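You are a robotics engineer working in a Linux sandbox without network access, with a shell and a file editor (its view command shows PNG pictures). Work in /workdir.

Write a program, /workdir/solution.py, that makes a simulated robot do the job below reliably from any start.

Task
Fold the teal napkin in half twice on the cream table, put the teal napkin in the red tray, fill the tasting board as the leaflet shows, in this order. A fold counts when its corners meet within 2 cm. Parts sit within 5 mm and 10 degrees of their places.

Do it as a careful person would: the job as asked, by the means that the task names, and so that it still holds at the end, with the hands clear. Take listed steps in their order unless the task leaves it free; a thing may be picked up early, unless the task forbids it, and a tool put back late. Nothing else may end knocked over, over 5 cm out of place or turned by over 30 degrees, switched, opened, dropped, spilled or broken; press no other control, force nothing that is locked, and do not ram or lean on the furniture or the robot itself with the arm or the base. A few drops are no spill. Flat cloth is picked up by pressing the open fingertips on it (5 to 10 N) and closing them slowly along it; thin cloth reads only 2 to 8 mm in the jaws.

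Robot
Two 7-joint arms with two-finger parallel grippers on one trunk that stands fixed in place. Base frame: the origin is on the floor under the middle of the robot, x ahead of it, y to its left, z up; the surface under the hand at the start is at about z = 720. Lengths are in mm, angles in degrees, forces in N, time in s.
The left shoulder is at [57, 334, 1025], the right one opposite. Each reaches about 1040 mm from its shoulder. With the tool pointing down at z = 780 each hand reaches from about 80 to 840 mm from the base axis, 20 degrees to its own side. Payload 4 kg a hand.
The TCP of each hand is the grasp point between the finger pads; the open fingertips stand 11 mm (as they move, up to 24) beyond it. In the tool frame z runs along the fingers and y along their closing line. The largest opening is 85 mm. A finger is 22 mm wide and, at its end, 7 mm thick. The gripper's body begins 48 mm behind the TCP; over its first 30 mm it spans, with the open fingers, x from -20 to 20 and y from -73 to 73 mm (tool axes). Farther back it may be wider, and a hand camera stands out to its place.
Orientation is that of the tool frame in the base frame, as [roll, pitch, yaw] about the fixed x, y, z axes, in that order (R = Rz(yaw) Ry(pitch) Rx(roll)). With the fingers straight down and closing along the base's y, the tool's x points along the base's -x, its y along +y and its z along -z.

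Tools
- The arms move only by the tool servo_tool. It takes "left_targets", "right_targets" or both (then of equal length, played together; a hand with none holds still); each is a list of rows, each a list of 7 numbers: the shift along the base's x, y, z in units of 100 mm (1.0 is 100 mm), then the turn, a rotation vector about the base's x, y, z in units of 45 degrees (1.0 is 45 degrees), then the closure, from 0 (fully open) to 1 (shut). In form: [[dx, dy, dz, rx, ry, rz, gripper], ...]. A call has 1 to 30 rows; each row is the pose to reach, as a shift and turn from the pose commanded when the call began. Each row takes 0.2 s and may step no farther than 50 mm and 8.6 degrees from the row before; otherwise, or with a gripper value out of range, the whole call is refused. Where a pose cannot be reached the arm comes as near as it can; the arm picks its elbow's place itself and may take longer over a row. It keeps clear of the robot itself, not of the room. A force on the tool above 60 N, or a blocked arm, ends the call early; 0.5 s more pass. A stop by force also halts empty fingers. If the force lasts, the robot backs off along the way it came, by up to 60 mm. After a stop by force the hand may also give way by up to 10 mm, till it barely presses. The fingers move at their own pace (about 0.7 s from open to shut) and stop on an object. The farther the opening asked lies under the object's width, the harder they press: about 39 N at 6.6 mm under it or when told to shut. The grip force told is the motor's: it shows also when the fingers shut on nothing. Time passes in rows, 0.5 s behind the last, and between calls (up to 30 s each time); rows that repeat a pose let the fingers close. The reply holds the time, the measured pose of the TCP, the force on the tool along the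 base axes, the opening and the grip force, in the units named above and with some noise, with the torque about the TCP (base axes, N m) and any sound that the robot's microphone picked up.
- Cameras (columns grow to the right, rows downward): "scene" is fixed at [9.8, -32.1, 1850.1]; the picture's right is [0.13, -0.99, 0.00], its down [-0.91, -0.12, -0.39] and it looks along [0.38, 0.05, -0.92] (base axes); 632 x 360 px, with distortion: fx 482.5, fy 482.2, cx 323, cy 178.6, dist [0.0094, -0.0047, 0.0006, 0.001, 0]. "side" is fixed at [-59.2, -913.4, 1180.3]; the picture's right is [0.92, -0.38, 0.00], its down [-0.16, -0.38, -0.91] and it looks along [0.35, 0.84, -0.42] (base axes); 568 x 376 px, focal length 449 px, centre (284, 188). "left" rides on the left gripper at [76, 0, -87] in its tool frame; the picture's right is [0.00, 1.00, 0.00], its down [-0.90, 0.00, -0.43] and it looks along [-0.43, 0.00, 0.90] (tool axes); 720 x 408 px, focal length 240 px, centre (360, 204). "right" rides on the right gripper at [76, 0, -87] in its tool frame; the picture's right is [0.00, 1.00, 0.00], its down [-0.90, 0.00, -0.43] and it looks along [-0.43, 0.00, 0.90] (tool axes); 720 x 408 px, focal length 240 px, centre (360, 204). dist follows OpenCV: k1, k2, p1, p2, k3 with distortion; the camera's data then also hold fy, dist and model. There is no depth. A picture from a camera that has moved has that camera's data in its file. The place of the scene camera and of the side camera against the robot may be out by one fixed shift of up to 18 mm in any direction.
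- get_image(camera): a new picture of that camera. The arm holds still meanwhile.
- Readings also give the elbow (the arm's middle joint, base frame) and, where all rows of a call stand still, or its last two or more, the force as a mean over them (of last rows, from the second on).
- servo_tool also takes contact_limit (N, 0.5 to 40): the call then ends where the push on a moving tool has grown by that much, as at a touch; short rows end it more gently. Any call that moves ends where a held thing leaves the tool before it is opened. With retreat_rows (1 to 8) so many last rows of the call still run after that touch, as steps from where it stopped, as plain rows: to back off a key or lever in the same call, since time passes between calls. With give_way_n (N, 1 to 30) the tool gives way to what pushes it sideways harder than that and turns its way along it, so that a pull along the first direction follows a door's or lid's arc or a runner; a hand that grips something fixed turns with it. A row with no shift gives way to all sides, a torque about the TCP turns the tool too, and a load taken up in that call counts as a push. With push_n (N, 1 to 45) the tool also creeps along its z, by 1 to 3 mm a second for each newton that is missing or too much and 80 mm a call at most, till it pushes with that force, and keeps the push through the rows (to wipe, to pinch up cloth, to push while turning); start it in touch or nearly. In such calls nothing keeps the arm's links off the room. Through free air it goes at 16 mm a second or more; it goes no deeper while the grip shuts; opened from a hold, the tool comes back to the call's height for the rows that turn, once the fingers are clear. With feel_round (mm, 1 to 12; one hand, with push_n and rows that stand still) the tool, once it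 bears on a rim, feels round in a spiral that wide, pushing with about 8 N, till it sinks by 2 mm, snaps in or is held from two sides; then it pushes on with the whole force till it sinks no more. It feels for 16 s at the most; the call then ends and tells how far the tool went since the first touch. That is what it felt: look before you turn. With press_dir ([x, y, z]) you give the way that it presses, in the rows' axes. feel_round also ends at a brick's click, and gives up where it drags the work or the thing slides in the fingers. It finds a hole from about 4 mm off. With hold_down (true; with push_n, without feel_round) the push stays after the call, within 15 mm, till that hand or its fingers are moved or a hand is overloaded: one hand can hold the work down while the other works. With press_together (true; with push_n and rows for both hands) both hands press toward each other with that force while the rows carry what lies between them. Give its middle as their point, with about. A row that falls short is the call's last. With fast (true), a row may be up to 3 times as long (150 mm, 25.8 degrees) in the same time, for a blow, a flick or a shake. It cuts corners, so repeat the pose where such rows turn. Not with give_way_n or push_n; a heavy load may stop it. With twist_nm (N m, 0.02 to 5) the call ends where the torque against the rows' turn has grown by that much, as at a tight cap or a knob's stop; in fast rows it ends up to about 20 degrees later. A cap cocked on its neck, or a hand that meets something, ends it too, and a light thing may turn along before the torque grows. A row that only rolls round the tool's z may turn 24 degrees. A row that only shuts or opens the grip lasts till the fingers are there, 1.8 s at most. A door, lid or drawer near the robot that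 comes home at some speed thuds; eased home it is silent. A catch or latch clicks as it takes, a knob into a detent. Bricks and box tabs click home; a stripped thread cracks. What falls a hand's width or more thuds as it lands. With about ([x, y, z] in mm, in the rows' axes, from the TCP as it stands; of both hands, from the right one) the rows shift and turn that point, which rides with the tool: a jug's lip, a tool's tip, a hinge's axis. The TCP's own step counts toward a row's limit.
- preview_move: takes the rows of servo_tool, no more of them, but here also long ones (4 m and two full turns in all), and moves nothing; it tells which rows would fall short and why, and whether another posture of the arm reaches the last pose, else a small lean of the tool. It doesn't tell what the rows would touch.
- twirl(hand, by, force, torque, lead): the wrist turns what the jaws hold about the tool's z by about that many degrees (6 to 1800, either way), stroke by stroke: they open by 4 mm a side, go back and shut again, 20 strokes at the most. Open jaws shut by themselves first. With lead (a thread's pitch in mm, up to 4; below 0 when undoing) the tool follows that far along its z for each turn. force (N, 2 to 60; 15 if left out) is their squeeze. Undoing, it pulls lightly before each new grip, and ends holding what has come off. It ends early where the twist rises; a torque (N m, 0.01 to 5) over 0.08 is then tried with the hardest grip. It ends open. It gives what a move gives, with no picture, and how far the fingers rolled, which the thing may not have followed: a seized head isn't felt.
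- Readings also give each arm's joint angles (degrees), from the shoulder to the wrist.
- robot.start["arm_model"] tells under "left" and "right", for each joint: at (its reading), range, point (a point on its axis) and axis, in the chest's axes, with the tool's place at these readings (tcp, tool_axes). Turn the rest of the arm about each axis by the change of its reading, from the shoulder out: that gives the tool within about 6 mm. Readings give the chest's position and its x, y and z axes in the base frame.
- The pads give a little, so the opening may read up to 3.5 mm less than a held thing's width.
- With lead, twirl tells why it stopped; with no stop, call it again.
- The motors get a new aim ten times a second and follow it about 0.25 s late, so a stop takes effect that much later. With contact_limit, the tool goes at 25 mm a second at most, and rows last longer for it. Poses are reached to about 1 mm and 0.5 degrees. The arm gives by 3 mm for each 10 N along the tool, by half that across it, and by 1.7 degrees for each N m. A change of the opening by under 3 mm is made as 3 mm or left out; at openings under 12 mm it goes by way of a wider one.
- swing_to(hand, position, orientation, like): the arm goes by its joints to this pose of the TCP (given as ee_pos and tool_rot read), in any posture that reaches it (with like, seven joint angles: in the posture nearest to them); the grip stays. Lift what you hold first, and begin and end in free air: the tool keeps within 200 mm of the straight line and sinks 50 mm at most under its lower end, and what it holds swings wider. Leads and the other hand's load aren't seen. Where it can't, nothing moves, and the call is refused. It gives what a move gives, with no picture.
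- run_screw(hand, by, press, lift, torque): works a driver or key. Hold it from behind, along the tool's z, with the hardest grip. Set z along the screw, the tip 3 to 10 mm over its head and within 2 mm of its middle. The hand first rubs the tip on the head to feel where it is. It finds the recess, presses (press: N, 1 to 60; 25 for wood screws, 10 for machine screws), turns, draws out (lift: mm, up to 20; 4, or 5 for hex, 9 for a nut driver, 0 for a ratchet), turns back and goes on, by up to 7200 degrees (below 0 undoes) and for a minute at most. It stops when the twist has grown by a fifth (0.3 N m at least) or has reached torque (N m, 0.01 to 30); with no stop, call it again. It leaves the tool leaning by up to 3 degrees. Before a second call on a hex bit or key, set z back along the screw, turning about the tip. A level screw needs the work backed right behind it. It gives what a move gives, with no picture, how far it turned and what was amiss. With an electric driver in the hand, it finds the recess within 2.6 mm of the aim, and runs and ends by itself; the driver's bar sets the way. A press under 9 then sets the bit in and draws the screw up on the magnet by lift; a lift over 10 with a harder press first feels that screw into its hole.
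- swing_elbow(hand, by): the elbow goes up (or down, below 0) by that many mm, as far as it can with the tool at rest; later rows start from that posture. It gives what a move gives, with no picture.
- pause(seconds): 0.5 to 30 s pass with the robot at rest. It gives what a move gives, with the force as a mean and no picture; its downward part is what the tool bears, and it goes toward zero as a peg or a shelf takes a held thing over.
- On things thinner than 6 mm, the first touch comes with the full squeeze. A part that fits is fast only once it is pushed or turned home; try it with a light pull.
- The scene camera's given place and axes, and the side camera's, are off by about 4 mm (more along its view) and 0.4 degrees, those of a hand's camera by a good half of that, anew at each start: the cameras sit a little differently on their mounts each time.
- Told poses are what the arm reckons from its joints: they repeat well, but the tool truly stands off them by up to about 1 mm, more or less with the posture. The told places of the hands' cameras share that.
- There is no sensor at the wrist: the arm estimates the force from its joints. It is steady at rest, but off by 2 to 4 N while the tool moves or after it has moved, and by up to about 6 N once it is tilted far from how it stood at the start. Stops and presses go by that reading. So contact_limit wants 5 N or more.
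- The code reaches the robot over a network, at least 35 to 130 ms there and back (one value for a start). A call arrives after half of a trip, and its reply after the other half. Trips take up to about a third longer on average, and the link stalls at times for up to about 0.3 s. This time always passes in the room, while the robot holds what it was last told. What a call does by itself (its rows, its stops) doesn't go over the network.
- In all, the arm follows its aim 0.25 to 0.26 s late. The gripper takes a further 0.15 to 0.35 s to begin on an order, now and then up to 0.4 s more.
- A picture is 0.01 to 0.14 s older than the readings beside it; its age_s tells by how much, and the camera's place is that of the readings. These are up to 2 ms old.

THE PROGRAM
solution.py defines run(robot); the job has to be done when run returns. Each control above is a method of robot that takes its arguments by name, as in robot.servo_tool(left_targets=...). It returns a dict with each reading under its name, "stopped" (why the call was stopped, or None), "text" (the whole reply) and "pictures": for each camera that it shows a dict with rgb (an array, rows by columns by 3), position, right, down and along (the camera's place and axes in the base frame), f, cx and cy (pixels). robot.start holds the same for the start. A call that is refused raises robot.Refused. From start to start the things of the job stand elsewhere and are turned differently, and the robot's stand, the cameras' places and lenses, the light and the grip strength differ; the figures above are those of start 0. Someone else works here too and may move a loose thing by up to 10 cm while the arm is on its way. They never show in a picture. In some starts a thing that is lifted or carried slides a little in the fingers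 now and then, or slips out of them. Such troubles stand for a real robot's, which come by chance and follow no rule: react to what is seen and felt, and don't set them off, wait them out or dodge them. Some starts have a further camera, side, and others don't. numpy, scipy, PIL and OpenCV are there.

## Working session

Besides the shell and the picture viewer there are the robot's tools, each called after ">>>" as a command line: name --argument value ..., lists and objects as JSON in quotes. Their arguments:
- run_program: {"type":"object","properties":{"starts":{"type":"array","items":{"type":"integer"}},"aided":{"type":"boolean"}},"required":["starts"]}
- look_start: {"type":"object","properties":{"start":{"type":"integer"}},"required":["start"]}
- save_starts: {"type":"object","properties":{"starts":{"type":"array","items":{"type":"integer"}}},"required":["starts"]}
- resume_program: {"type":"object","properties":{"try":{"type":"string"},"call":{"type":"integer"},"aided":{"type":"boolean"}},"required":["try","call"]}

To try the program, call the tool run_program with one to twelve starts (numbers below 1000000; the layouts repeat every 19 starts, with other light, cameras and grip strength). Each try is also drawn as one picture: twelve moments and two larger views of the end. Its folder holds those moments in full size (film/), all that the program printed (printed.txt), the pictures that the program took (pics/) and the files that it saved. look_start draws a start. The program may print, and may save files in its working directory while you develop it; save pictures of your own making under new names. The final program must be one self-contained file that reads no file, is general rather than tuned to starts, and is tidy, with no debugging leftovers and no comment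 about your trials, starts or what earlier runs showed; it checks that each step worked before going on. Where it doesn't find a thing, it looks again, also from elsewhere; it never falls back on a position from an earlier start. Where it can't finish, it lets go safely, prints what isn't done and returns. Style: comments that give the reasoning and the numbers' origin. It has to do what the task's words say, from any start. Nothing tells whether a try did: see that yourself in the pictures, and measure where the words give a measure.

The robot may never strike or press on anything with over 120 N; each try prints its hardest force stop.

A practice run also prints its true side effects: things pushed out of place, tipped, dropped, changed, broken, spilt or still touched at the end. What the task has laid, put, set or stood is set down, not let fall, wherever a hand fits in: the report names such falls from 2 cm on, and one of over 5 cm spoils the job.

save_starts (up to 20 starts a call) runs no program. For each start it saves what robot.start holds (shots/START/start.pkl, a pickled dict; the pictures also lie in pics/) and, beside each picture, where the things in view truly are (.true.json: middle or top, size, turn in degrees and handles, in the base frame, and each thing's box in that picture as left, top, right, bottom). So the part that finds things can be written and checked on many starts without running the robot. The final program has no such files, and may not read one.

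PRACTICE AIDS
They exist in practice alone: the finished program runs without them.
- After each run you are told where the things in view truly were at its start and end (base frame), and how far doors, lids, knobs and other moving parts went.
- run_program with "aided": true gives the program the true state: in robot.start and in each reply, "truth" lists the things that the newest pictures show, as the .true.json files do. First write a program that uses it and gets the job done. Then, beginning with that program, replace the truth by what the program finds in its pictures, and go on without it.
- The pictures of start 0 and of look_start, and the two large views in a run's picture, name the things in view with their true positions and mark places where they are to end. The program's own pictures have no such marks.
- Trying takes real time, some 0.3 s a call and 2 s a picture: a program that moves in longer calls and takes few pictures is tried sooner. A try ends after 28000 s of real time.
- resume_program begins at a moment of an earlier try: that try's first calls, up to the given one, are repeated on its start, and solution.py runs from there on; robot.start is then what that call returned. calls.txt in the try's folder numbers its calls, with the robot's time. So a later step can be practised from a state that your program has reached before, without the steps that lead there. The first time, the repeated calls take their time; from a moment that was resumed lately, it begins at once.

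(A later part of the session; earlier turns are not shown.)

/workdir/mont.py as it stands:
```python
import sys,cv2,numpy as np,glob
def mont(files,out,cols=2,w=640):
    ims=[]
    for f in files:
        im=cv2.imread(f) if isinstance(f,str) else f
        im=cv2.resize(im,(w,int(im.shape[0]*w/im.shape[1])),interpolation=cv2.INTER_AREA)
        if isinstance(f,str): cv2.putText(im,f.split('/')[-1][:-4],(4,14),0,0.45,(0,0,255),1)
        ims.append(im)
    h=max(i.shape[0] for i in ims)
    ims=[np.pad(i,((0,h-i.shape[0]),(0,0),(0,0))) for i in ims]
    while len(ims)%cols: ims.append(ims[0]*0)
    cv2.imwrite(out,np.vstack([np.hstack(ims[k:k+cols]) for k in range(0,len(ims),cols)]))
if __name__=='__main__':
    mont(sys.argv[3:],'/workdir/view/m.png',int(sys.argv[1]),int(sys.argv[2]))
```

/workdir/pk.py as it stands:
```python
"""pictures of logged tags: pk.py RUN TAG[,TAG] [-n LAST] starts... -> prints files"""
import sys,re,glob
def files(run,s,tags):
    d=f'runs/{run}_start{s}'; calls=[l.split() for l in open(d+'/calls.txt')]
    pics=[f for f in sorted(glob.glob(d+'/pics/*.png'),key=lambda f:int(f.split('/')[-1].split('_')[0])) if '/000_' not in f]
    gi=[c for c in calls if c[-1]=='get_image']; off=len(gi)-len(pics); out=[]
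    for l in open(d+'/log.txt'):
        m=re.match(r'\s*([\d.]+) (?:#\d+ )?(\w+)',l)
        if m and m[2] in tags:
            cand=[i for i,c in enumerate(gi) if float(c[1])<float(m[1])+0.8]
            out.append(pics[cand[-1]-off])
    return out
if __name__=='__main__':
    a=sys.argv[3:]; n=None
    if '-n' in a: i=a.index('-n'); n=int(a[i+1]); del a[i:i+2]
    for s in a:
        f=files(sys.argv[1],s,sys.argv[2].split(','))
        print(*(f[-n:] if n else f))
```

>>> run_program --starts '[88,89,90,91,92,93,94,95,96,97,98,99]' --aided true

```text
start 88: the program ran to its end; ended at 505 s after 210 calls; force stops 0; side effects: none; picture: runs/063_start88/film.png
truly, at the start (base frame, mm): teal napkin middle [441.0, 6.0, 739.0], its own corners [[462.0, 109.0, 721.0], [499.0, -1.0, 721.0], [499.0, -73.0, 721.0], [361.0, -4.0, 721.0]], 22% lying open; cream table top [505.0, 0.0, 720.0], turned -90.0 degrees; red tray top [534.0, -298.0, 724.0], turned -87.0 degrees; vanilla taster middle [425.0, 345.0, 750.0], turned -78.0 degrees; wafer roll middle [535.0, 415.0, 762.0], turned -85.0 degrees; gelato spoon middle [544.0, 296.0, 771.0], turned -85.0 degrees; strawberry taster middle [442.0, 240.0, 750.0], turned 10.0 degrees; wafer roll middle [538.0, 376.0, 762.0], turned -85.0 degrees; gelato spoon middle [547.0, 256.0, 771.0], turned -85.0 degrees; chocolate taster middle [433.0, 520.0, 750.0], turned -49.0 degrees; wafer roll middle [541.0, 336.0, 762.0], turned -85.0 degrees; gelato spoon middle [550.0, 216.0, 771.0], turned -85.0 degrees; table number middle [554.0, 176.0, 771.0], turned -85.0 degrees; tasting leaflet middle [695.0, 423.0, 853.0], turned -90.0 degrees; garnish rack middle [544.0, 296.0, 734.0], turned -85.0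 degrees; tasting board middle [330.0, 325.0, 730.0], turned -90.0 degrees
truly, at the end (base frame, mm): teal napkin middle [533.0, -307.0, 727.0], its own corners [[441.0, -244.0, 726.0], [479.0, -233.0, 731.0], [471.0, -231.0, 729.0], [441.0, -241.0, 736.0]], 28% lying open; cream table top [505.0, 0.0, 720.0], turned -90.0 degrees; red tray top [536.0, -298.0, 724.0], turned -87.0 degrees; vanilla taster middle [425.0, 345.0, 750.0], turned -78.0 degrees; wafer roll middle [535.0, 415.0, 762.0], turned -85.0 degrees; gelato spoon middle [544.0, 296.0, 771.0], turned -85.0 degrees; strawberry taster middle [442.0, 240.0, 750.0], turned 10.0 degrees; wafer roll middle [538.0, 376.0, 762.0], turned -85.0 degrees; gelato spoon middle [547.0, 256.0, 771.0], turned -85.0 degrees; chocolate taster middle [433.0, 520.0, 750.0], turned -49.0 degrees; wafer roll middle [541.0, 336.0, 762.0], turned -85.0 degrees; gelato spoon middle [550.0, 216.0, 771.0], turned -85.0 degrees; table number middle [554.0, 176.0, 771.0], turned -85.0 degrees; tasting board middle [330.0, 325.0, 730.0], turned -90.0 degrees; garnish rack middle [544.0, 296.0, 734.0], turned -85.0 degrees; red tray middle [536.0, -298.0, 730.0], turned -87.0 degrees
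The job is done.

start 89: the program ran to its end; ended at 468 s after 219 calls; force stops 0; side effects: none; picture: runs/063_start89/film.png
truly, at the start (base frame, mm): teal napkin middle [453.0, -124.0, 737.0], its own corners [[494.0, -6.0, 721.0], [536.0, -107.0, 721.0], [510.0, -204.0, 721.0], [367.0, -139.0, 721.0]], 28% lying open; cream table top [505.0, -100.0, 720.0], turned -90.0 degrees; red tray top [446.0, -395.0, 724.0], turned -54.0 degrees; vanilla taster middle [441.0, 301.0, 750.0], turned -80.0 degrees; wafer roll middle [557.0, 304.0, 762.0], turned -94.0 degrees; gelato spoon middle [549.0, 184.0, 771.0], turned -94.0 degrees; strawberry taster middle [440.0, 146.0, 750.0], turned -158.0 degrees; wafer roll middle [555.0, 264.0, 762.0], turned -94.0 degrees; gelato spoon middle [547.0, 144.0, 771.0], turned -94.0 degrees; chocolate taster middle [453.0, 36.0, 750.0], turned -125.0 degrees; wafer roll middle [552.0, 224.0, 762.0], turned -94.0 degrees; gelato spoon middle [544.0, 104.0, 771.0], turned -94.0 degrees; table number middle [542.0, 64.0, 771.0], turned -94.0 degrees; red tray middle [446.0, -395.0, 730.0], turned -54.0 degrees; garnish rack middle [549.0, 184.0, 734.0], turned -94.0 degrees; tasting leaflet middle [699.0, 310.0, 853.0], turned -90.0 degrees
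truly, at the end (base frame, mm): teal napkin middle [501.0, -204.0, 728.0], its own corners [[582.0, -132.0, 721.0], [537.0, -128.0, 726.0], [557.0, -129.0, 724.0], [585.0, -134.0, 726.0]], 25% lying open; cream table top [505.0, -100.0, 720.0], turned -90.0 degrees; red tray top [447.0, -392.0, 724.0], turned -54.0 degrees; vanilla taster middle [441.0, 301.0, 750.0], turned -80.0 degrees; wafer roll middle [557.0, 304.0, 762.0], turned -94.0 degrees; gelato spoon middle [549.0, 184.0, 771.0], turned -94.0 degrees; strawberry taster middle [440.0, 146.0, 750.0], turned -158.0 degrees; wafer roll middle [555.0, 264.0, 762.0], turned -94.0 degrees; gelato spoon middle [547.0, 144.0, 771.0], turned -94.0 degrees; chocolate taster middle [491.0, 374.0, 750.0], turned -122.0 degrees; wafer roll middle [552.0, 224.0, 762.0], turned -94.0 degrees; gelato spoon middle [544.0, 104.0, 771.0], turned -94.0 degrees; table number middle [542.0, 64.0, 771.0], turned -94.0 degrees; tasting board middle [330.0, 225.0, 730.0], turned -90.0 degrees; red tray middle [447.0, -392.0, 730.0], turned -54.0 degrees; garnish rack middle [549.0, 184.0, 734.0], turned -94.0 degrees
Not done: putting the napkin in the tray: no hand can get at the napkin there

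start 90: the program ran to its end; ended at 479 s after 213 calls; force stops 0; side effects: none; picture: runs/063_start90/film.png
truly, at the start (base frame, mm): teal napkin middle [423.0, -102.0, 739.0], its own corners [[463.0, -1.0, 722.0], [467.0, -107.0, 721.0], [434.0, -214.0, 721.0], [340.0, -65.0, 721.0]], 23% lying open; cream table top [505.0, -100.0, 720.0], turned -90.0 degrees; red tray top [465.0, -477.0, 724.0], turned -106.0 degrees; vanilla taster middle [472.0, 372.0, 750.0], turned -89.0 degrees; wafer roll middle [551.0, 352.0, 762.0], turned -92.0 degrees; gelato spoon middle [547.0, 232.0, 771.0], turned -92.0 degrees; strawberry taster middle [467.0, 100.0, 750.0], turned -32.0 degrees; wafer roll middle [550.0, 312.0, 762.0], turned -92.0 degrees; gelato spoon middle [546.0, 192.0, 771.0], turned -92.0 degrees; chocolate taster middle [441.0, 265.0, 750.0], turned 2.0 degrees; wafer roll middle [549.0, 272.0, 762.0], turned -92.0 degrees; gelato spoon middle [545.0, 152.0, 771.0], turned -92.0 degrees; table number middle [544.0, 112.0, 771.0], turned -92.0 degrees; tasting leaflet middle [694.0, 302.0, 853.0], turned -90.0 degrees; garnish rack middle [547.0, 232.0, 734.0], turned -92.0 degrees; tasting board middle [330.0, 225.0, 730.0], turned -90.0 degrees
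truly, at the end (base frame, mm): teal napkin middle [324.0, -290.0, 724.0], its own corners [[283.0, -195.0, 721.0], [268.0, -209.0, 728.0], [282.0, -192.0, 727.0], [284.0, -195.0, 725.0]], 26% lying open; cream table top [505.0, -100.0, 720.0], turned -90.0 degrees; red tray top [469.0, -463.0, 724.0], turned -106.0 degrees; vanilla taster middle [472.0, 372.0, 750.0], turned -89.0 degrees; wafer roll middle [551.0, 352.0, 762.0], turned -92.0 degrees; gelato spoon middle [547.0, 232.0, 771.0], turned -92.0 degrees; strawberry taster middle [467.0, 100.0, 750.0], turned -32.0 degrees; wafer roll middle [550.0, 312.0, 762.0], turned -92.0 degrees; gelato spoon middle [546.0, 192.0, 771.0], turned -92.0 degrees; chocolate taster middle [441.0, 265.0, 750.0], turned 2.0 degrees; wafer roll middle [549.0, 272.0, 762.0], turned -92.0 degrees; gelato spoon middle [545.0, 152.0, 771.0], turned -92.0 degrees; table number middle [544.0, 112.0, 771.0], turned -92.0 degrees; tasting board middle [330.0, 225.0, 730.0], turned -90.0 degrees; red tray middle [469.0, -463.0, 730.0], turned -106.0 degrees; garnish rack middle [547.0, 232.0, 734.0], turned -92.0 degrees
Not done: putting the napkin in the tray: no hand can get at the napkin there

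start 91: the program ran to its end; ended at 515 s after 233 calls; force stops 0; side effects: none; picture: runs/063_start91/film.png
truly, at the start (base frame, mm): teal napkin middle [423.0, -144.0, 739.0], its own corners [[463.0, -40.0, 721.0], [467.0, -159.0, 721.0], [450.0, -233.0, 721.0], [359.0, -139.0, 721.0]], 20% lying open; cream table top [505.0, -100.0, 720.0], turned -90.0 degrees; red tray top [582.0, -417.0, 724.0], turned -107.0 degrees; vanilla taster middle [431.0, 245.0, 750.0], turned 162.0 degrees; wafer roll middle [534.0, 290.0, 762.0], turned -91.0 degrees; gelato spoon middle [532.0, 170.0, 771.0], turned -91.0 degrees; strawberry taster middle [381.0, 11.0, 750.0], turned 133.0 degrees; wafer roll middle [534.0, 250.0, 762.0], turned -91.0 degrees; gelato spoon middle [531.0, 130.0, 771.0], turned -91.0 degrees; chocolate taster middle [528.0, 411.0, 750.0], turned 159.0 degrees; wafer roll middle [533.0, 210.0, 762.0], turned -91.0 degrees; gelato spoon middle [531.0, 90.0, 771.0], turned -91.0 degrees; table number middle [530.0, 50.0, 771.0], turned -91.0 degrees; garnish rack middle [532.0, 170.0, 734.0], turned -91.0 degrees; tasting leaflet middle [702.0, 297.0, 853.0], turned -90.0 degrees; tasting board middle [330.0, 225.0, 730.0], turned -90.0 degrees
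truly, at the end (base frame, mm): teal napkin middle [586.0, -426.0, 728.0], its own corners [[524.0, -340.0, 725.0], [540.0, -340.0, 729.0], [544.0, -328.0, 731.0], [549.0, -330.0, 729.0]], 27% lying open; cream table top [505.0, -100.0, 720.0], turned -90.0 degrees; red tray top [582.0, -418.0, 724.0], turned -108.0 degrees; vanilla taster middle [431.0, 245.0, 750.0], turned 162.0 degrees; wafer roll middle [534.0, 290.0, 762.0], turned -91.0 degrees; gelato spoon middle [532.0, 170.0, 771.0], turned -91.0 degrees; strawberry taster middle [439.0, 114.0, 750.0], turned 88.0 degrees; wafer roll middle [534.0, 250.0, 762.0], turned -91.0 degrees; gelato spoon middle [531.0, 130.0, 771.0], turned -91.0 degrees; chocolate taster middle [528.0, 411.0, 750.0], turned 159.0 degrees; wafer roll middle [533.0, 210.0, 762.0], turned -91.0 degrees; gelato spoon middle [531.0, 90.0, 771.0], turned -91.0 degrees; table number middle [530.0, 50.0, 771.0], turned -91.0 degrees; tasting board middle [330.0, 225.0, 730.0], turned -90.0 degrees; garnish rack middle [532.0, 170.0, 734.0], turned -91.0 degrees; red tray middle [582.0, -418.0, 730.0], turned -108.0 degrees
The job is done.

start 92: the program ran to its end; ended at 471 s after 219 calls; force stops 0; side effects: none; picture: runs/063_start92/film.png
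truly, at the start (base frame, mm): teal napkin middle [537.0, -74.0, 740.0], its own corners [[588.0, 44.0, 721.0], [589.0, -83.0, 721.0], [589.0, -176.0, 721.0], [446.0, -34.0, 726.0]], 25% lying open; cream table top [605.0, -100.0, 720.0], turned -90.0 degrees; red tray top [628.0, -392.0, 724.0], turned -68.0 degrees; vanilla taster middle [529.0, 180.0, 750.0], turned -154.0 degrees; wafer roll middle [645.0, 320.0, 762.0], turned -92.0 degrees; gelato spoon middle [640.0, 200.0, 771.0], turned -92.0 degrees; strawberry taster middle [468.0, 424.0, 750.0], turned -81.0 degrees; wafer roll middle [643.0, 280.0, 762.0], turned -92.0 degrees; gelato spoon middle [639.0, 160.0, 771.0], turned -92.0 degrees; chocolate taster middle [554.0, 290.0, 750.0], turned 44.0 degrees; wafer roll middle [642.0, 240.0, 762.0], turned -92.0 degrees; gelato spoon middle [637.0, 120.0, 771.0], turned -92.0 degrees; table number middle [636.0, 80.0, 771.0], turned -92.0 degrees; tasting board middle [430.0, 225.0, 730.0], turned -90.0 degrees; red tray middle [628.0, -392.0, 730.0], turned -68.0 degrees; garnish rack middle [640.0, 200.0, 734.0], turned -92.0 degrees
truly, at the end (base frame, mm): teal napkin middle [613.0, -387.0, 728.0], its own corners [[655.0, -297.0, 725.0], [644.0, -288.0, 730.0], [653.0, -283.0, 729.0], [658.0, -302.0, 727.0]], 27% lying open; cream table top [605.0, -100.0, 720.0], turned -90.0 degrees; red tray top [627.0, -392.0, 724.0], turned -69.0 degrees; vanilla taster middle [529.0, 180.0, 750.0], turned -154.0 degrees; wafer roll middle [645.0, 320.0, 762.0], turned -92.0 degrees; gelato spoon middle [640.0, 200.0, 771.0], turned -92.0 degrees; strawberry taster middle [468.0, 424.0, 750.0], turned -81.0 degrees; wafer roll middle [643.0, 280.0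, 762.0], turned -92.0 degrees; gelato spoon middle [639.0, 160.0, 771.0], turned -92.0 degrees; chocolate taster middle [554.0, 290.0, 750.0], turned 44.0 degrees; wafer roll middle [642.0, 240.0, 762.0], turned -92.0 degrees; gelato spoon middle [637.0, 120.0, 771.0], turned -92.0 degrees; table number middle [636.0, 80.0, 771.0], turned -92.0 degrees; tasting board middle [430.0, 225.0, 730.0], turned -90.0 degrees; red tray middle [627.0, -392.0, 730.0], turned -69.0 degrees
The job is done.

start 93: the program ran to its end; ended at 539 s after 246 calls; force stops 0; side effects: none; picture: runs/063_start93/film.png
truly, at the start (base frame, mm): teal napkin middle [605.0, -165.0, 740.0], its own corners [[636.0, -47.0, 721.0], [671.0, -148.0, 721.0], [661.0, -231.0, 721.0], [495.0, -160.0, 722.0]], 23% lying open; cream table top [655.0, -150.0, 720.0], turned -90.0 degrees; red tray top [627.0, -420.0, 724.0], turned -102.0 degrees; vanilla taster middle [593.0, 200.0, 750.0], turned -117.0 degrees; wafer roll middle [690.0, 302.0, 762.0], turned -86.0 degrees; gelato spoon middle [698.0, 182.0, 771.0], turned -86.0 degrees; strawberry taster middle [601.0, 11.0, 750.0], turned 69.0 degrees; wafer roll middle [692.0, 262.0, 762.0], turned -86.0 degrees; gelato spoon middle [701.0, 142.0, 771.0], turned -86.0 degrees; chocolate taster middle [604.0, 341.0, 750.0], turned -65.0 degrees; wafer roll middle [695.0, 222.0, 762.0], turned -86.0 degrees; gelato spoon middle [704.0, 103.0, 771.0], turned -86.0 degrees; table number middle [707.0, 63.0, 771.0], turned -86.0 degrees; tasting board middle [480.0, 175.0, 730.0], turned -90.0 degrees; red tray middle [627.0, -420.0, 730.0], turned -102.0 degrees; garnish rack middle [698.0, 182.0, 734.0], turned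 -86.0 degrees
truly, at the end (base frame, mm): teal napkin middle [610.0, -422.0, 726.0], its own corners [[535.0, -352.0, 732.0], [533.0, -354.0, 725.0], [535.0, -350.0, 729.0], [534.0, -350.0, 732.0]], 27% lying open; cream table top [655.0, -150.0, 720.0], turned -90.0 degrees; red tray top [627.0, -421.0, 724.0], turned -102.0 degrees; vanilla taster middle [593.0, 200.0, 750.0], turned -117.0 degrees; wafer roll middle [690.0, 302.0, 762.0], turned -86.0 degrees; gelato spoon middle [698.0, 182.0, 771.0], turned -86.0 degrees; strawberry taster middle [609.0, 114.0, 750.0], turned 28.0 degrees; wafer roll middle [692.0, 262.0, 762.0], turned -86.0 degrees; gelato spoon middle [701.0, 142.0, 771.0], turned -86.0 degrees; chocolate taster middle [604.0, 341.0, 750.0], turned -65.0 degrees; wafer roll middle [695.0, 222.0, 762.0], turned -86.0 degrees; gelato spoon middle [704.0, 103.0, 771.0], turned -86.0 degrees; table number middle [707.0, 63.0, 771.0], turned -86.0 degrees; tasting board middle [480.0, 175.0, 730.0], turned -90.0 degrees; red tray middle [627.0, -421.0, 730.0], turned -102.0 degrees
Not done: putting the napkin in the tray: the napkin lies on the tray's rim

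start 94: the program ran to its end; ended at 499 s after 221 calls; force stops 0; side effects: none; picture: runs/063_start94/film.png
truly, at the start (base frame, mm): teal napkin middle [452.0, -35.0, 738.0], its own corners [[484.0, 67.0, 721.0], [494.0, -45.0, 721.0], [479.0, -130.0, 721.0], [398.0, -30.0, 721.0]], 23% lying open; cream table top [555.0, -50.0, 720.0], turned -90.0 degrees; red tray top [596.0, -350.0, 724.0], turned -66.0 degrees; vanilla taster middle [418.0, 81.0, 750.0], turned 39.0 degrees; wafer roll middle [587.0, 377.0, 762.0], turned -90.0 degrees; gelato spoon middle [586.0, 257.0, 771.0], turned -90.0 degrees; strawberry taster middle [518.0, 446.0, 750.0], turned 93.0 degrees; wafer roll middle [586.0, 337.0, 762.0], turned -90.0 degrees; gelato spoon middle [585.0, 217.0, 771.0], turned -90.0 degrees; chocolate taster middle [504.0, 366.0, 750.0], turned 1.0 degrees; wafer roll middle [586.0, 297.0, 762.0], turned -90.0 degrees; gelato spoon middle [585.0, 177.0, 771.0], turned -90.0 degrees; table number middle [585.0, 137.0, 771.0], turned -90.0 degrees; garnish rack middle [586.0, 257.0, 734.0], turned -90.0 degrees; tasting leaflet middle [744.0, 374.0, 853.0], turned -90.0 degrees; tasting board middle [380.0, 275.0, 730.0], turned -90.0 degrees
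truly, at the end (base frame, mm): teal napkin middle [586.0, -354.0, 728.0], its own corners [[589.0, -244.0, 725.0], [606.0, -266.0, 727.0], [643.0, -258.0, 726.0], [598.0, -248.0, 728.0]], 29% lying open; cream table top [555.0, -50.0, 720.0], turned -90.0 degrees; red tray top [597.0, -352.0, 724.0], turned -66.0 degrees; vanilla taster middle [418.0, 81.0, 750.0], turned 39.0 degrees; wafer roll middle [587.0, 377.0, 762.0], turned -90.0 degrees; gelato spoon middle [586.0, 257.0, 771.0], turned -90.0 degrees; strawberry taster middle [518.0, 446.0, 750.0], turned 93.0 degrees; wafer roll middle [586.0, 337.0, 762.0], turned -90.0 degrees; gelato spoon middle [585.0, 217.0, 771.0], turned -90.0 degrees; chocolate taster middle [504.0, 366.0, 750.0], turned 1.0 degrees; wafer roll middle [586.0, 297.0, 762.0], turned -90.0 degrees; gelato spoon middle [585.0, 177.0, 771.0], turned -90.0 degrees; table number middle [585.0, 137.0, 771.0], turned -90.0 degrees; tasting board middle [380.0, 275.0, 730.0], turned -90.0 degrees; garnish rack middle [586.0, 257.0, 734.0], turned -90.0 degrees; red tray middle [597.0, -352.0, 730.0], turned -66.0 degrees
Not done: putting the napkin in the tray: the napkin lies on the tray's rim

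start 95: the program ran to its end; ended at 697 s after 291 calls; force stops 0; side effects: none; picture: runs/063_start95/film.png
truly, at the start (base frame, mm): teal napkin middle [493.0, -136.0, 740.0], its own corners [[496.0, -26.0, 721.0], [550.0, -143.0, 739.0], [552.0, -195.0, 721.0], [437.0, -163.0, 721.0]], 21% lying open; cream table top [505.0, -100.0, 720.0], turned -90.0 degrees; red tray top [384.0, -403.0, 724.0], turned -84.0 degrees; vanilla taster middle [428.0, 224.0, 750.0], turned 161.0 degrees; wafer roll middle [557.0, 356.0, 762.0], turned -95.0 degrees; gelato spoon middle [547.0, 237.0, 771.0], turned -95.0 degrees; strawberry taster middle [460.0, 82.0, 750.0], turned -44.0 degrees; wafer roll middle [554.0, 317.0, 762.0], turned -95.0 degrees; gelato spoon middle [543.0, 197.0, 771.0], turned -95.0 degrees; chocolate taster middle [466.0, 393.0, 750.0], turned 99.0 degrees; wafer roll middle [550.0, 277.0, 762.0], turned -95.0 degrees; gelato spoon middle [540.0, 157.0, 771.0], turned -95.0 degrees; table number middle [536.0, 117.0, 771.0], turned -95.0 degrees; tasting leaflet middle [699.0, 310.0, 853.0], turned -90.0 degrees; garnish rack middle [547.0, 237.0, 734.0], turned -95.0 degrees; tasting board middle [330.0, 225.0, 730.0], turned -90.0 degrees
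truly, at the end (base frame, mm): teal napkin middle [379.0, -400.0, 727.0], its own corners [[445.0, -318.0, 730.0], [446.0, -321.0, 730.0], [443.0, -317.0, 725.0], [430.0, -321.0, 734.0]], 25% lying open; cream table top [505.0, -100.0, 720.0], turned -90.0 degrees; red tray top [384.0, -401.0, 724.0], turned -84.0 degrees; vanilla taster middle [428.0, 224.0, 750.0], turned 161.0 degrees; wafer roll middle [557.0, 356.0, 762.0], turned -95.0 degrees; gelato spoon middle [547.0, 237.0, 771.0], turned -95.0 degrees; strawberry taster middle [460.0, 82.0, 750.0], turned -44.0 degrees; wafer roll middle [554.0, 317.0, 762.0], turned -95.0 degrees; gelato spoon middle [543.0, 197.0, 771.0], turned -95.0 degrees; chocolate taster middle [466.0, 393.0, 750.0], turned 99.0 degrees; wafer roll middle [550.0, 277.0, 762.0], turned -95.0 degrees; gelato spoon middle [540.0, 157.0, 771.0], turned -95.0 degrees; table number middle [536.0, 117.0, 771.0], turned -95.0 degrees; red tray middle [384.0, -401.0, 730.0], turned -84.0 degrees; tasting board middle [330.0, 225.0, 730.0], turned -90.0 degrees; garnish rack middle [547.0, 237.0, 734.0], turned -95.0 degrees
The job is done.

start 96: the program ran to its end; ended at 681 s after 297 calls; force stops 0; side effects: none; picture: runs/063_start96/film.png
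truly, at the start (base frame, mm): teal napkin middle [507.0, -193.0, 739.0], its own corners [[541.0, -91.0, 721.0], [561.0, -200.0, 721.0], [555.0, -271.0, 724.0], [454.0, -186.0, 720.0]], 20% lying open; cream table top [655.0, -150.0, 720.0], turned -90.0 degrees; red tray top [736.0, -494.0, 724.0], turned -129.0 degrees; vanilla taster middle [578.0, 171.0, 750.0], turned 170.0 degrees; wafer roll middle [680.0, 295.0, 762.0], turned -90.0 degrees; gelato spoon middle [680.0, 175.0, 771.0], turned -90.0 degrees; strawberry taster middle [688.0, -39.0, 750.0], turned -178.0 degrees; wafer roll middle [680.0, 255.0, 762.0], turned -90.0 degrees; gelato spoon middle [680.0, 135.0, 771.0], turned -90.0 degrees; chocolate taster middle [565.0, -16.0, 750.0], turned -111.0 degrees; wafer roll middle [680.0, 215.0, 762.0], turned -90.0 degrees; gelato spoon middle [680.0, 95.0, 771.0], turned -90.0 degrees; table number middle [680.0, 55.0, 771.0], turned -90.0 degrees; tasting board middle [480.0, 175.0, 730.0], turned -90.0 degrees; garnish rack middle [680.0, 175.0, 734.0], turned -90.0 degrees; tasting leaflet middle [849.0, 207.0, 853.0], turned -89.0 degrees
truly, at the end (base frame, mm): teal napkin middle [724.0, -495.0, 726.0], its own corners [[701.0, -394.0, 728.0], [698.0, -395.0, 729.0], [700.0, -398.0, 725.0], [702.0, -394.0, 725.0]], 26% lying open; cream table top [655.0, -150.0, 720.0], turned -90.0 degrees; red tray top [734.0, -495.0, 724.0], turned -129.0 degrees; vanilla taster middle [578.0, 171.0, 750.0], turned 170.0 degrees; wafer roll middle [680.0, 295.0, 762.0], turned -90.0 degrees; gelato spoon middle [680.0, 175.0, 771.0], turned -90.0 degrees; strawberry taster middle [602.0, 355.0, 750.0], turned -115.0 degrees; wafer roll middle [680.0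, 255.0, 762.0], turned -90.0 degrees; gelato spoon middle [680.0, 135.0, 771.0], turned -90.0 degrees; chocolate taster middle [590.0, 264.0, 750.0], turned -154.0 degrees; wafer roll middle [680.0, 215.0, 762.0], turned -90.0 degrees; gelato spoon middle [680.0, 95.0, 771.0], turned -90.0 degrees; table number middle [680.0, 55.0, 771.0], turned -90.0 degrees; tasting board middle [480.0, 175.0, 730.0], turned -90.0 degrees
The job is done.

start 97: the program ran to its end; ended at 556 s after 241 calls; force stops 0; side effects: none; picture: runs/063_start97/film.png
truly, at the start (base frame, mm): teal napkin middle [542.0, -59.0, 744.0], its own corners [[565.0, 52.0, 721.0], [595.0, -68.0, 721.0], [599.0, -140.0, 721.0], [452.0, -46.0, 721.0]], 22% lying open; cream table top [655.0, -50.0, 720.0], turned -90.0 degrees; red tray top [677.0, -361.0, 724.0], turned -80.0 degrees; vanilla taster middle [579.0, 274.0, 750.0], turned -81.0 degrees; wafer roll middle [697.0, 405.0, 762.0], turned -91.0 degrees; gelato spoon middle [695.0, 285.0, 771.0], turned -91.0 degrees; strawberry taster middle [594.0, 84.0, 750.0], turned -123.0 degrees; wafer roll middle [697.0, 365.0, 762.0], turned -91.0 degrees; gelato spoon middle [694.0, 245.0, 771.0], turned -91.0 degrees; chocolate taster middle [579.0, 384.0, 750.0], turned -68.0 degrees; wafer roll middle [696.0, 325.0, 762.0], turned -91.0 degrees; gelato spoon middle [693.0, 205.0, 771.0], turned -91.0 degrees; table number middle [693.0, 165.0, 771.0], turned -91.0 degrees; tasting board middle [480.0, 275.0, 730.0], turned -90.0 degrees; garnish rack middle [695.0, 285.0, 734.0], turned -91.0 degrees; tasting leaflet middle [843.0, 370.0, 853.0], turned -91.0 degrees
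truly, at the end (base frame, mm): teal napkin middle [675.0, -369.0, 727.0], its own corners [[732.0, -282.0, 725.0], [728.0, -289.0, 728.0], [743.0, -288.0, 733.0], [741.0, -286.0, 730.0]], 26% lying open; cream table top [655.0, -50.0, 720.0], turned -90.0 degrees; red tray top [672.0, -362.0, 724.0], turned -78.0 degrees; vanilla taster middle [579.0, 274.0, 750.0], turned -81.0 degrees; wafer roll middle [697.0, 405.0, 762.0], turned -91.0 degrees; gelato spoon middle [695.0, 285.0, 771.0], turned -91.0 degrees; strawberry taster middle [618.0, 465.0, 750.0], turned -125.0 degrees; wafer roll middle [697.0, 365.0, 762.0], turned -91.0 degrees; gelato spoon middle [694.0, 245.0, 771.0], turned -91.0 degrees; chocolate taster middle [579.0, 384.0, 750.0], turned -68.0 degrees; wafer roll middle [696.0, 325.0, 762.0], turned -91.0 degrees; gelato spoon middle [693.0, 205.0, 771.0], turned -91.0 degrees; table number middle [693.0, 165.0, 771.0], turned -91.0 degrees; tasting board middle [480.0, 275.0, 730.0], turned -90.0 degrees
The job is done.

start 98: the program ran to its end; ended at 543 s after 229 calls; force stops 0; side effects: none; picture: runs/063_start98/film.png
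truly, at the start (base frame, mm): teal napkin middle [469.0, -175.0, 739.0], its own corners [[497.0, -67.0, 723.0], [520.0, -173.0, 721.0], [522.0, -272.0, 721.0], [367.0, -143.0, 721.0]], 25% lying open; cream table top [505.0, -100.0, 720.0], turned -90.0 degrees; red tray top [440.0, -415.0, 724.0], turned -104.0 degrees; vanilla taster middle [439.0, 100.0, 750.0], turned -82.0 degrees; wafer roll middle [549.0, 326.0, 762.0], turned -88.0 degrees; gelato spoon middle [553.0, 206.0, 771.0], turned -88.0 degrees; strawberry taster middle [582.0, -15.0, 750.0], turned -145.0 degrees; wafer roll middle [551.0, 286.0, 762.0], turned -88.0 degrees; gelato spoon middle [554.0, 166.0, 771.0], turned -88.0 degrees; chocolate taster middle [407.0, 409.0, 750.0], turned -86.0 degrees; wafer roll middle [552.0, 246.0, 762.0], turned -88.0 degrees; gelato spoon middle [556.0, 126.0, 771.0], turned -88.0 degrees; table number middle [557.0, 86.0, 771.0], turned -88.0 degrees; tasting leaflet middle [699.0, 294.0, 853.0], turned -91.0 degrees; garnish rack middle [553.0, 206.0, 734.0], turned -88.0 degrees; tasting board middle [330.0, 225.0, 730.0], turned -90.0 degrees
truly, at the end (base frame, mm): teal napkin middle [439.0, -140.0, 723.0], its own corners [[588.0, 20.0, 722.0], [585.0, -290.0, 721.0], [286.0, -292.0, 723.0], [293.0, -9.0, 733.0]], 88% lying open; cream table top [505.0, -100.0, 720.0], turned -90.0 degrees; red tray top [440.0, -541.0, 724.0], turned -104.0 degrees; vanilla taster middle [439.0, 100.0, 750.0], turned -82.0 degrees; wafer roll middle [549.0, 326.0, 762.0], turned -88.0 degrees; gelato spoon middle [553.0, 206.0, 771.0], turned -88.0 degrees; strawberry taster middle [460.0, 184.0, 750.0], turned 179.0 degrees; wafer roll middle [551.0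, 286.0, 762.0], turned -88.0 degrees; gelato spoon middle [554.0, 166.0, 771.0], turned -88.0 degrees; chocolate taster middle [407.0, 409.0, 750.0], turned -86.0 degrees; wafer roll middle [552.0, 246.0, 762.0], turned -88.0 degrees; gelato spoon middle [556.0, 126.0, 771.0], turned -88.0 degrees; table number middle [557.0, 86.0, 771.0], turned -88.0 degrees; tasting board middle [330.0, 225.0, 730.0], turned -90.0 degrees; red tray middle [440.0, -541.0, 730.0], turned -104.0 degrees; garnish rack middle [553.0, 206.0, 734.0], turned -88.0 degrees

start 99: the program ran to its end; ended at 474 s after 205 calls; force stops 0; side effects: none; picture: runs/063_start99/film.png
truly, at the start (base frame, mm): teal napkin middle [445.0, -61.0, 741.0], its own corners [[471.0, 35.0, 724.0], [496.0, -65.0, 721.0], [480.0, -162.0, 721.0], [361.0, -45.0, 721.0]], 24% lying open; cream table top [555.0, 0.0, 720.0], turned -90.0 degrees; red tray top [434.0, -349.0, 724.0], turned -116.0 degrees; vanilla taster middle [483.0, 348.0, 750.0], turned -89.0 degrees; wafer roll middle [597.0, 360.0, 762.0], turned -88.0 degrees; gelato spoon middle [601.0, 240.0, 771.0], turned -88.0 degrees; strawberry taster middle [472.0, 147.0, 750.0], turned 139.0 degrees; wafer roll middle [598.0, 320.0, 762.0], turned -88.0 degrees; gelato spoon middle [602.0, 200.0, 771.0], turned -88.0 degrees; chocolate taster middle [569.0, 456.0, 750.0], turned -1.0 degrees; wafer roll middle [600.0, 280.0, 762.0], turned -88.0 degrees; gelato spoon middle [604.0, 160.0, 771.0], turned -88.0 degrees; table number middle [605.0, 120.0, 771.0], turned -88.0 degrees; tasting board middle [380.0, 325.0, 730.0], turned -90.0 degrees; garnish rack middle [601.0, 240.0, 734.0], turned -88.0 degrees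; tasting leaflet middle [749.0, 410.0, 853.0], turned -90.0 degrees
truly, at the end (base frame, mm): teal napkin middle [435.0, -359.0, 727.0], its own corners [[396.0, -262.0, 725.0], [396.0, -267.0, 729.0], [397.0, -260.0, 728.0], [398.0, -262.0, 727.0]], 25% lying open; cream table top [555.0, 0.0, 720.0], turned -90.0 degrees; red tray top [432.0, -360.0, 724.0], turned -116.0 degrees; vanilla taster middle [483.0, 348.0, 750.0], turned -89.0 degrees; wafer roll middle [597.0, 360.0, 762.0], turned -88.0 degrees; gelato spoon middle [601.0, 240.0, 771.0], turned -88.0 degrees; strawberry taster middle [472.0, 147.0, 750.0], turned 139.0 degrees; wafer roll middle [598.0, 320.0, 762.0], turned -88.0 degrees; gelato spoon middle [602.0, 200.0, 771.0], turned -88.0 degrees; chocolate taster middle [569.0, 456.0, 750.0], turned -1.0 degrees; wafer roll middle [600.0, 280.0, 762.0], turned -88.0 degrees; gelato spoon middle [604.0, 160.0, 771.0], turned -88.0 degrees; table number middle [605.0, 120.0, 771.0], turned -88.0 degrees; tasting board middle [380.0, 325.0, 730.0], turned -90.0 degrees; red tray middle [432.0, -360.0, 730.0], turned -116.0 degrees; garnish rack middle [601.0, 240.0, 734.0], turned -88.0 degrees
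The job is done.
```

```bash
cd /workdir; python3 ss.py 063; python3 fs.py 063
```

```text
88 
  77 look(0.21)[116 72 154 152] R34:1.9 fan(0.43)x407/79 L46:1.5 hem tent(0.58)x382/87 L46:1.9 flat False -1.0 trailed[299 283 314 291] 
  232 look(0.96)[296 299 312 301] pulled[312 312 314 307] 
  263 look(1.00)[310 312 310 302] FLAT262
89 
  96 look(0.28)[109 100 157 184] R34:2.0 fan(0.61)x448/61 L46:2.0 hem tent(0.59)x409/136 L46:1.6 flat False -1.0 trailed[306 274 314 306] 
  212 look(0.98)[303 303 313 302] pulled[309 312 314 314] 
  246 look(0.98)[306 310 306 304] FLAT246
90 
  76 look(0.21)[106 112 176 139] R34:2.0 fan(0.32)x354/130 L34:1.7 tip tent(0.60)x429/159 L46:2.0 flat False -1.0 trailed[300 285 310 292] 
  195 look(0.99)[310 307 306 292] pulled[312 312 309 311] 
  229 look(0.99)[311 312 303 300] FLAT228
91 
  95 look(0.19)[119 76 131 144] R34:2.0 fan(0.45)x441/112 L46:2.0 hem tent(0.58)x406/132 L46:2.0 flat False -1.0 trailed[297 293 311 287] 
  216 look(0.98)[303 303 308 295] pulled[311 314 312 307] 
  256 look(0.98)[307 311 303 300] pulled[312 314 312 307] 
  284 look(1.01)[311 308 309 307] FLAT283
92 
  68 look(0.24)[127 93 202 162] R34:2.0 fan(0.50)x434/57 L46:2.0 hem tent(0.61)x417/129 L46:2.0 flat False -1.0 trailed[297 292 314 296] 
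  196 look(0.98)[302 300 312 303] pulled[309 312 312 313] 
  229 look(0.96)[306 309 301 301] pulled[312 313 313 311] 
  257 look(1.01)[311 308 309 312] FLAT256
93 
  91 look(0.22)[107 84 181 181] R34:1.7 fan(0.36)x396/85 L34:2.0 tip tent(0.45)x402/188 L46:1.7 flat False -1.0 trailed[293 146 299 282] 
  220 look(0.74)[297 146 312 275] R46:2.0 L46:1.7 flat True 1.0 trailed[313 292 291 295] 
  285 look(0.98)[310 291 295 310] pulled[313 306 304 316] 
  313 look(1.00)[311 305 297 308] FLAT312
94 
  77 look(0.22)[112 86 129 130] R34:2.1 fan(0.57)x444/40 L46:2.1 hem tent(0.57)x365/130 L46:2.1 flat False -1.0 trailed[294 281 314 298] 
  209 look(0.97)[301 305 313 305] pulled[309 314 314 312] 
  251 look(0.97)[306 310 306 301] pulled[312 314 316 311] 
  277 look(1.00)[311 309 312 311] FLAT277
95 
  79 look(0.19)[130 55 119 149] R34:1.9 fan(0.41)x445/53 L34:1.5 tip tent(0.49)x435/10 L46:2.3 flat False -1.0 trailed[296 254 253 267] 
  205 look(0.49)[293 293 267 266] R34:1.9 fan(0.44)x425/41 L34:2.3 tip tent(0.45)x437/16 L46:2.7 L38:1.9 flat False -1.0 trailed[287 289 286 282] 
  361 look(0.86)[303 290 284 293] R46:1.9 L46:1.9 flat True 1.0 trailed[294 268 314 299] 
  433 look(0.97)[292 299 310 307] FLAT432
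96 
  116 look(0.18)[111 71 132 129] R34:1.4 fan(0.34)x390/132 L46:2.2 hem !the arm fell short of its aim 
  212 look(0.25)[75 300 38 286] R34:2.2 fan(0.40)x383/70 L34:2.2 tip tent(0.55)x420/73 L46:2.2 flat False -1.0 trailed[286 298 268 308] 
  333 look(0.96)[304 294 294 306] 
  347 look(0.96)[304 294 297 311] 
  360 look(0.96)[304 294 298 311] R46:2.2 L46:1.4 flat True 1.0 trailed[303 313 291 286] 
  432 look(0.97)[304 309 298 288] 
  444 look(0.97)[304 309 303 294] FLAT444
97 
  102 look(0.20)[124 72 174 150] R34:2.0 fan(0.57)x429/53 L46:2.0 hem tent(0.62)x325/124 L46:2.0 flat False -1.0 trailed[293 281 315 280] 
  237 look(0.93)[296 298 314 296] pulled[309 311 312 308] 
  273 look(0.96)[306 311 306 303] pulled[312 314 314 309] 
  301 look(0.97)[310 308 311 310] FLAT301
98 
  104 look(0.24)[108 99 202 151] R34:2.0 fan(0.38)x367/175 L46:2.4 hem tent(0.49)x388/213 !no second corner shows 
  188 look(0.52)[218 314 102 309] R34:1.6 fan(0.40)x375/46 L34:1.6 tip tent(0.39)x388/29 !no second corner shows 
  281 look(0.40)[248 272 261 276] R34:2.4 fan(0.32)x416/57 L34:3.6 tip tent(0.46)x426/14 L46:2.4 flat False -1.0 trailed[268 280 290 274] 
  424 look(0.47)[275 302 304 281] R34:2.8 fan(0.46)x419/19 L34:2.0 tip tent(0.37)x434/13 L46:2.0 flat False -1.0 trailed[312 290 278 277] 
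  540 look(0.89)[310 299 283 297] !
99 
  69 look(0.24)[103 98 167 136] R34:1.9 fan(0.46)x402/55 L46:1.9 hem tent(0.54)x387/70 L46:1.9 flat False -1.0 trailed[299 292 315 296] 
  190 look(0.98)[299 306 314 298] pulled[307 315 315 315] 
  224 look(0.99)[305 312 306 305] FLAT223
88 
  F262 P4.4/3|1.9/28 A2.2/7|1.9/28 A2.2/10|1.9/28 A1.9/22|1.9/28 U1.9/23|1.9/28 hang 10,18z8/10/1/0 1.9/22|1.9/28 drag 5,9 
    look 5,8[159x313]t9 crea 5,8 look 4,9[159x312]t10 P12.6/26|66.2/0 A11.5/27|66.2/0 A11.8/23|66.2/0 A9.6/24|66.2/0 P3.7/8|3.0/8 P3.7/7|3.7/19 pinc 6,8L246/253 U3.7/8|3.7/20 hang 35z7/11/0/6 3.7/8|3.7/20 drag 37 look 37[162x168]t34 
    look 37[162x167]t34 look 37[167x163]t32 p2.2 spin 39 half 39 draw 41 look 41[183x161]t21
89 
  F246 P2.0/43|2.0/43 U2.0/42|2.0/43 hang 15,27z6/11/0/3 2.0/43|2.0/43 drag 5,7 
    look 5,7[315x160]t7 crea 5,7 look 6,7[159x315]t7 P2.4/42|66.4/0 P2.4/42|2.4/33 P2.4/41|3.2/43 pinc 6,21L226/247 U2.4/42|3.2/43 hang 62z1/55/27/0 2.4/41|3.2/43 drag 50 look 48[176x161]t18 
    look 48[176x161]t18 look 48[177x159]t19 p0.0 SETBACK the fingers shut on no cloth look 48[176x160]t19 SETBACK no hand can get at the napkin there look 48[177x160]t19 SETBACK no hand can get at the napkin there GIVEUP putting the napkin in the tray: no hand can get at th
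90 
  F228 P2.4/3|2.4/4 A2.0/17|2.0/16 U2.0/16|2.0/16 hang 12,18z4/9/0/5 2.0/16|2.0/16 drag 2,7 
    look 2,7[159x315]t7 crea 2,7 look 2,7[158x315]t7 P6.5/13|66.3/0 A2.7/35|66.3/0 P2.7/35|10.5/30 P2.7/35|2.7/30 pinc 1,19L234/251 U2.7/35|2.7/31 hang 34z0/28/3/5 2.7/35|2.7/31 drag 22 look 22[163x162]t19 
    look 22[163x161]t19 look 23[163x162]t19 p0.0 SETBACK the fingers shut on no cloth look 23[162x162]t19 p0.0 SETBACK the fingers shut on no cloth look 23[163x162]t19 SETBACK no hand can get at the napkin there GIVEUP putting the napkin in the tray: no hand can get at th
91 
  F283 P2.0/23|2.0/25 U2.0/22|2.0/25 hang 20,20z8/10/0/2 2.0/22|2.0/24 drag 8,12 
    look 7,11[317x159]t11 crea 7,11 look 6,12[158x318]t11 P3.5/4|66.4/0 A2.9/24|66.4/0 P2.9/25|2.9/5 P2.9/25|3.2/23 pinc 10,16L262/279 U2.9/24|3.2/23 hang 29z8/22/0/5 2.9/25|2.9/23 drag 119 look 119[156x166]t23 
    look 119[157x165]t23 look 110[161x159]t23 p3.2 spin 95 half 31 draw 27 look 26[167x173]t38
92 
  F256 P2.0/36|2.0/36 U2.0/36|2.0/36 hang 18,19z5/10/0/0 2.0/36|2.0/36 drag 7,9 
    look 7,9[158x318]t9 crea 7,9 look 7,9[158x317]t9 P3.1/10|66.1/0 A2.8/22|66.1/0 P2.8/21|8.1/29 P2.8/21|3.1/26 pinc 8,16L230/242 U2.8/22|3.1/26 hang 45z3/26/0/3 2.5/36|3.1/25 drag 31 look 31[167x180]t18 
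    look 31[167x180]t18 look 30[167x180]t17 p2.5 spin 28 half 22 draw 20 look 20[165x171]t28
93 
  F312 P2.0/42|2.0/42 U2.0/42|2.0/42 hang 10,10z6/9/3/0 2.0/42|2.0/42 drag 2,8 
    look 2,8[318x160]t11 crea 2,8 look 3,8[159x318]t11 P2.6/41|66.0/0 P2.6/42|3.3/13 P2.6/42|3.3/42 pinc 2,9L244/250 U2.6/42|3.3/42 hang 26z6/6/0/3 2.6/42|3.3/42 drag 9 look 9[160x163]t10 
    look 9[158x164]t10 look 10[164x158]t10 A85.1/0|3.3/18 p3.3 spin 10 half 7 draw 8 look 8[160x162]t19 GIVEUP putting the napkin in the tray: the napkin lies on th
94 
  F277 P2.1/39|2.1/39 U2.1/38|2.1/39 hang 12,15z6/6/0/0 2.1/39|2.1/38 drag 6,8 
    look 6,8[319x158]t6 crea 6,8 look 7,8[158x318]t6 P2.9/37|66.3/0 P2.9/37|2.9/15 P2.9/37|3.1/33 pinc 10,34L238/277 U2.9/37|2.9/31 hang 57z39/39/0/32 2.9/37|2.9/31 drag 55 look 55[172x187]t26 
    look 55[172x186]t26 look 55[187x175]t23 p2.1 spin 55 half 52 draw 57 look 56[189x185]t31 GIVEUP putting the napkin in the tray: the napkin lies on th
95 
  F432 P1.9/35|3.4/5 A1.9/35|1.9/13 U1.9/35|1.9/12 hang 22,24z0/2/0/6 1.9/34|1.9/13 drag 5,13 
    look 5,13[157x313]t17 crea 5,13 look 5,13[157x311]t16 STOP servo_tool stopped in row 8 (left hand): the held thing P37.6/1|66.5/0 A2.3/35|66.5/0 P2.3/35|4.2/10 P2.3/35|3.0/35 pinc 5,21L246/227 U2.3/35|3.0/35 hang 34z3/0/6/27 2.3/34|2.7/35 drag 20 look 19[163x160]t16 
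    look 19[160x164]t16 look 21[162x158]t17 A85.1/0|3.4/6 A85.1/0|4.2/3 A85.1/0|2.3/34 p2.3 spin 20 half 18 draw 17 look 17[159x154]t32
96 
  F444 P2.2/43|4.3/5 A2.2/43|2.5/6 A2.2/43|2.2/43 U2.2/43|2.2/43 hang 14,16z2/5/7/0 2.2/43|2.2/43 drag 2,3 
    look 2,3[314x158]t12 crea 2,3 look 2,4[156x313]t9 P2.5/43|66.2/0 P2.5/43|3.2/10 P2.5/43|3.2/43 pinc 3,3L244/247 U2.5/43|3.2/43 hang 21z2/8/5/0 2.5/43|3.2/43 drag 6 look 5[157x163]t11 
    look 5[158x162]t11 look 7[161x158]t9 p2.2 spin 5 half 5 draw 6 look 6[161x155]t14
97 
  F301 P2.0/23|2.0/23 U2.0/23|2.0/23 hang 12,18z7/7/0/0 2.0/22|2.0/23 drag 8,8 
    look 8,8[155x313]t7 crea 8,8 look 8,9[154x312]t7 P3.1/23|66.1/0 P3.1/23|3.9/7 P3.1/23|5.6/2 pinc 9,18L216/241 U3.1/23|3.1/23 hang 37z12/24/0/2 3.1/23|3.1/22 drag 19 look 19[164x155]t17 
    look 19[165x155]t17 look 19[167x153]t18 A85.1/0|4.5/6 A85.1/0|5.6/2 A85.1/0|3.1/10 p2.8 spin 18 half 18 draw 16 look 17[164x161]t35
98
99 
  F223 P6.7/3|1.9/26 A4.8/5|1.9/26 A1.9/26|1.9/25 U1.9/26|1.9/26 hang 4,15z3/4/0/0 1.9/26|1.9/26 drag 5,9 
    look 5,9[318x160]t9 crea 5,9 look 4,9[160x317]t9 P7.2/4|65.9/0 A4.8/6|65.9/0 A4.5/6|65.9/0 A2.9/26|65.9/0 P2.9/26|3.2/9 P2.9/26|3.5/23 pinc 6,8L246/252 U2.9/26|3.5/22 hang 39z4/10/0/0 2.9/26|3.5/22 drag 6 look 7[159x163]t10 
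    look 7[160x161]t10 look 7[163x158]t9 p2.9 spin 7 half 7 draw 7 look 7[160x158]t38
```

```bash
cd /workdir && cat crop.py | head -20; python3 mont.py 4 400 $(python3 pk.py 063 pinched -n 1 93 96 99 88 89 90 91 92 94 95 97)
```

```text
import sys,cv2,mont
cols,w,x0,y0,x1,y1=map(int,sys.argv[1:7]); ims=[]
for f in sys.argv[7:]:
    im=cv2.imread(f)[y0:y1,x0:x1]; im=cv2.resize(im,(w,int(w*(y1-y0)/(x1-x0))),interpolation=cv2.INTER_CUBIC)
    cv2.putText(im,f.split('/')[-3].split('start')[-1]+':'+f.split('/')[-1][:-4],(4,14),0,0.45,(0,0,255),1); ims.append(im)
mont.mont(ims,'/workdir/view/m.png',cols,w)
```

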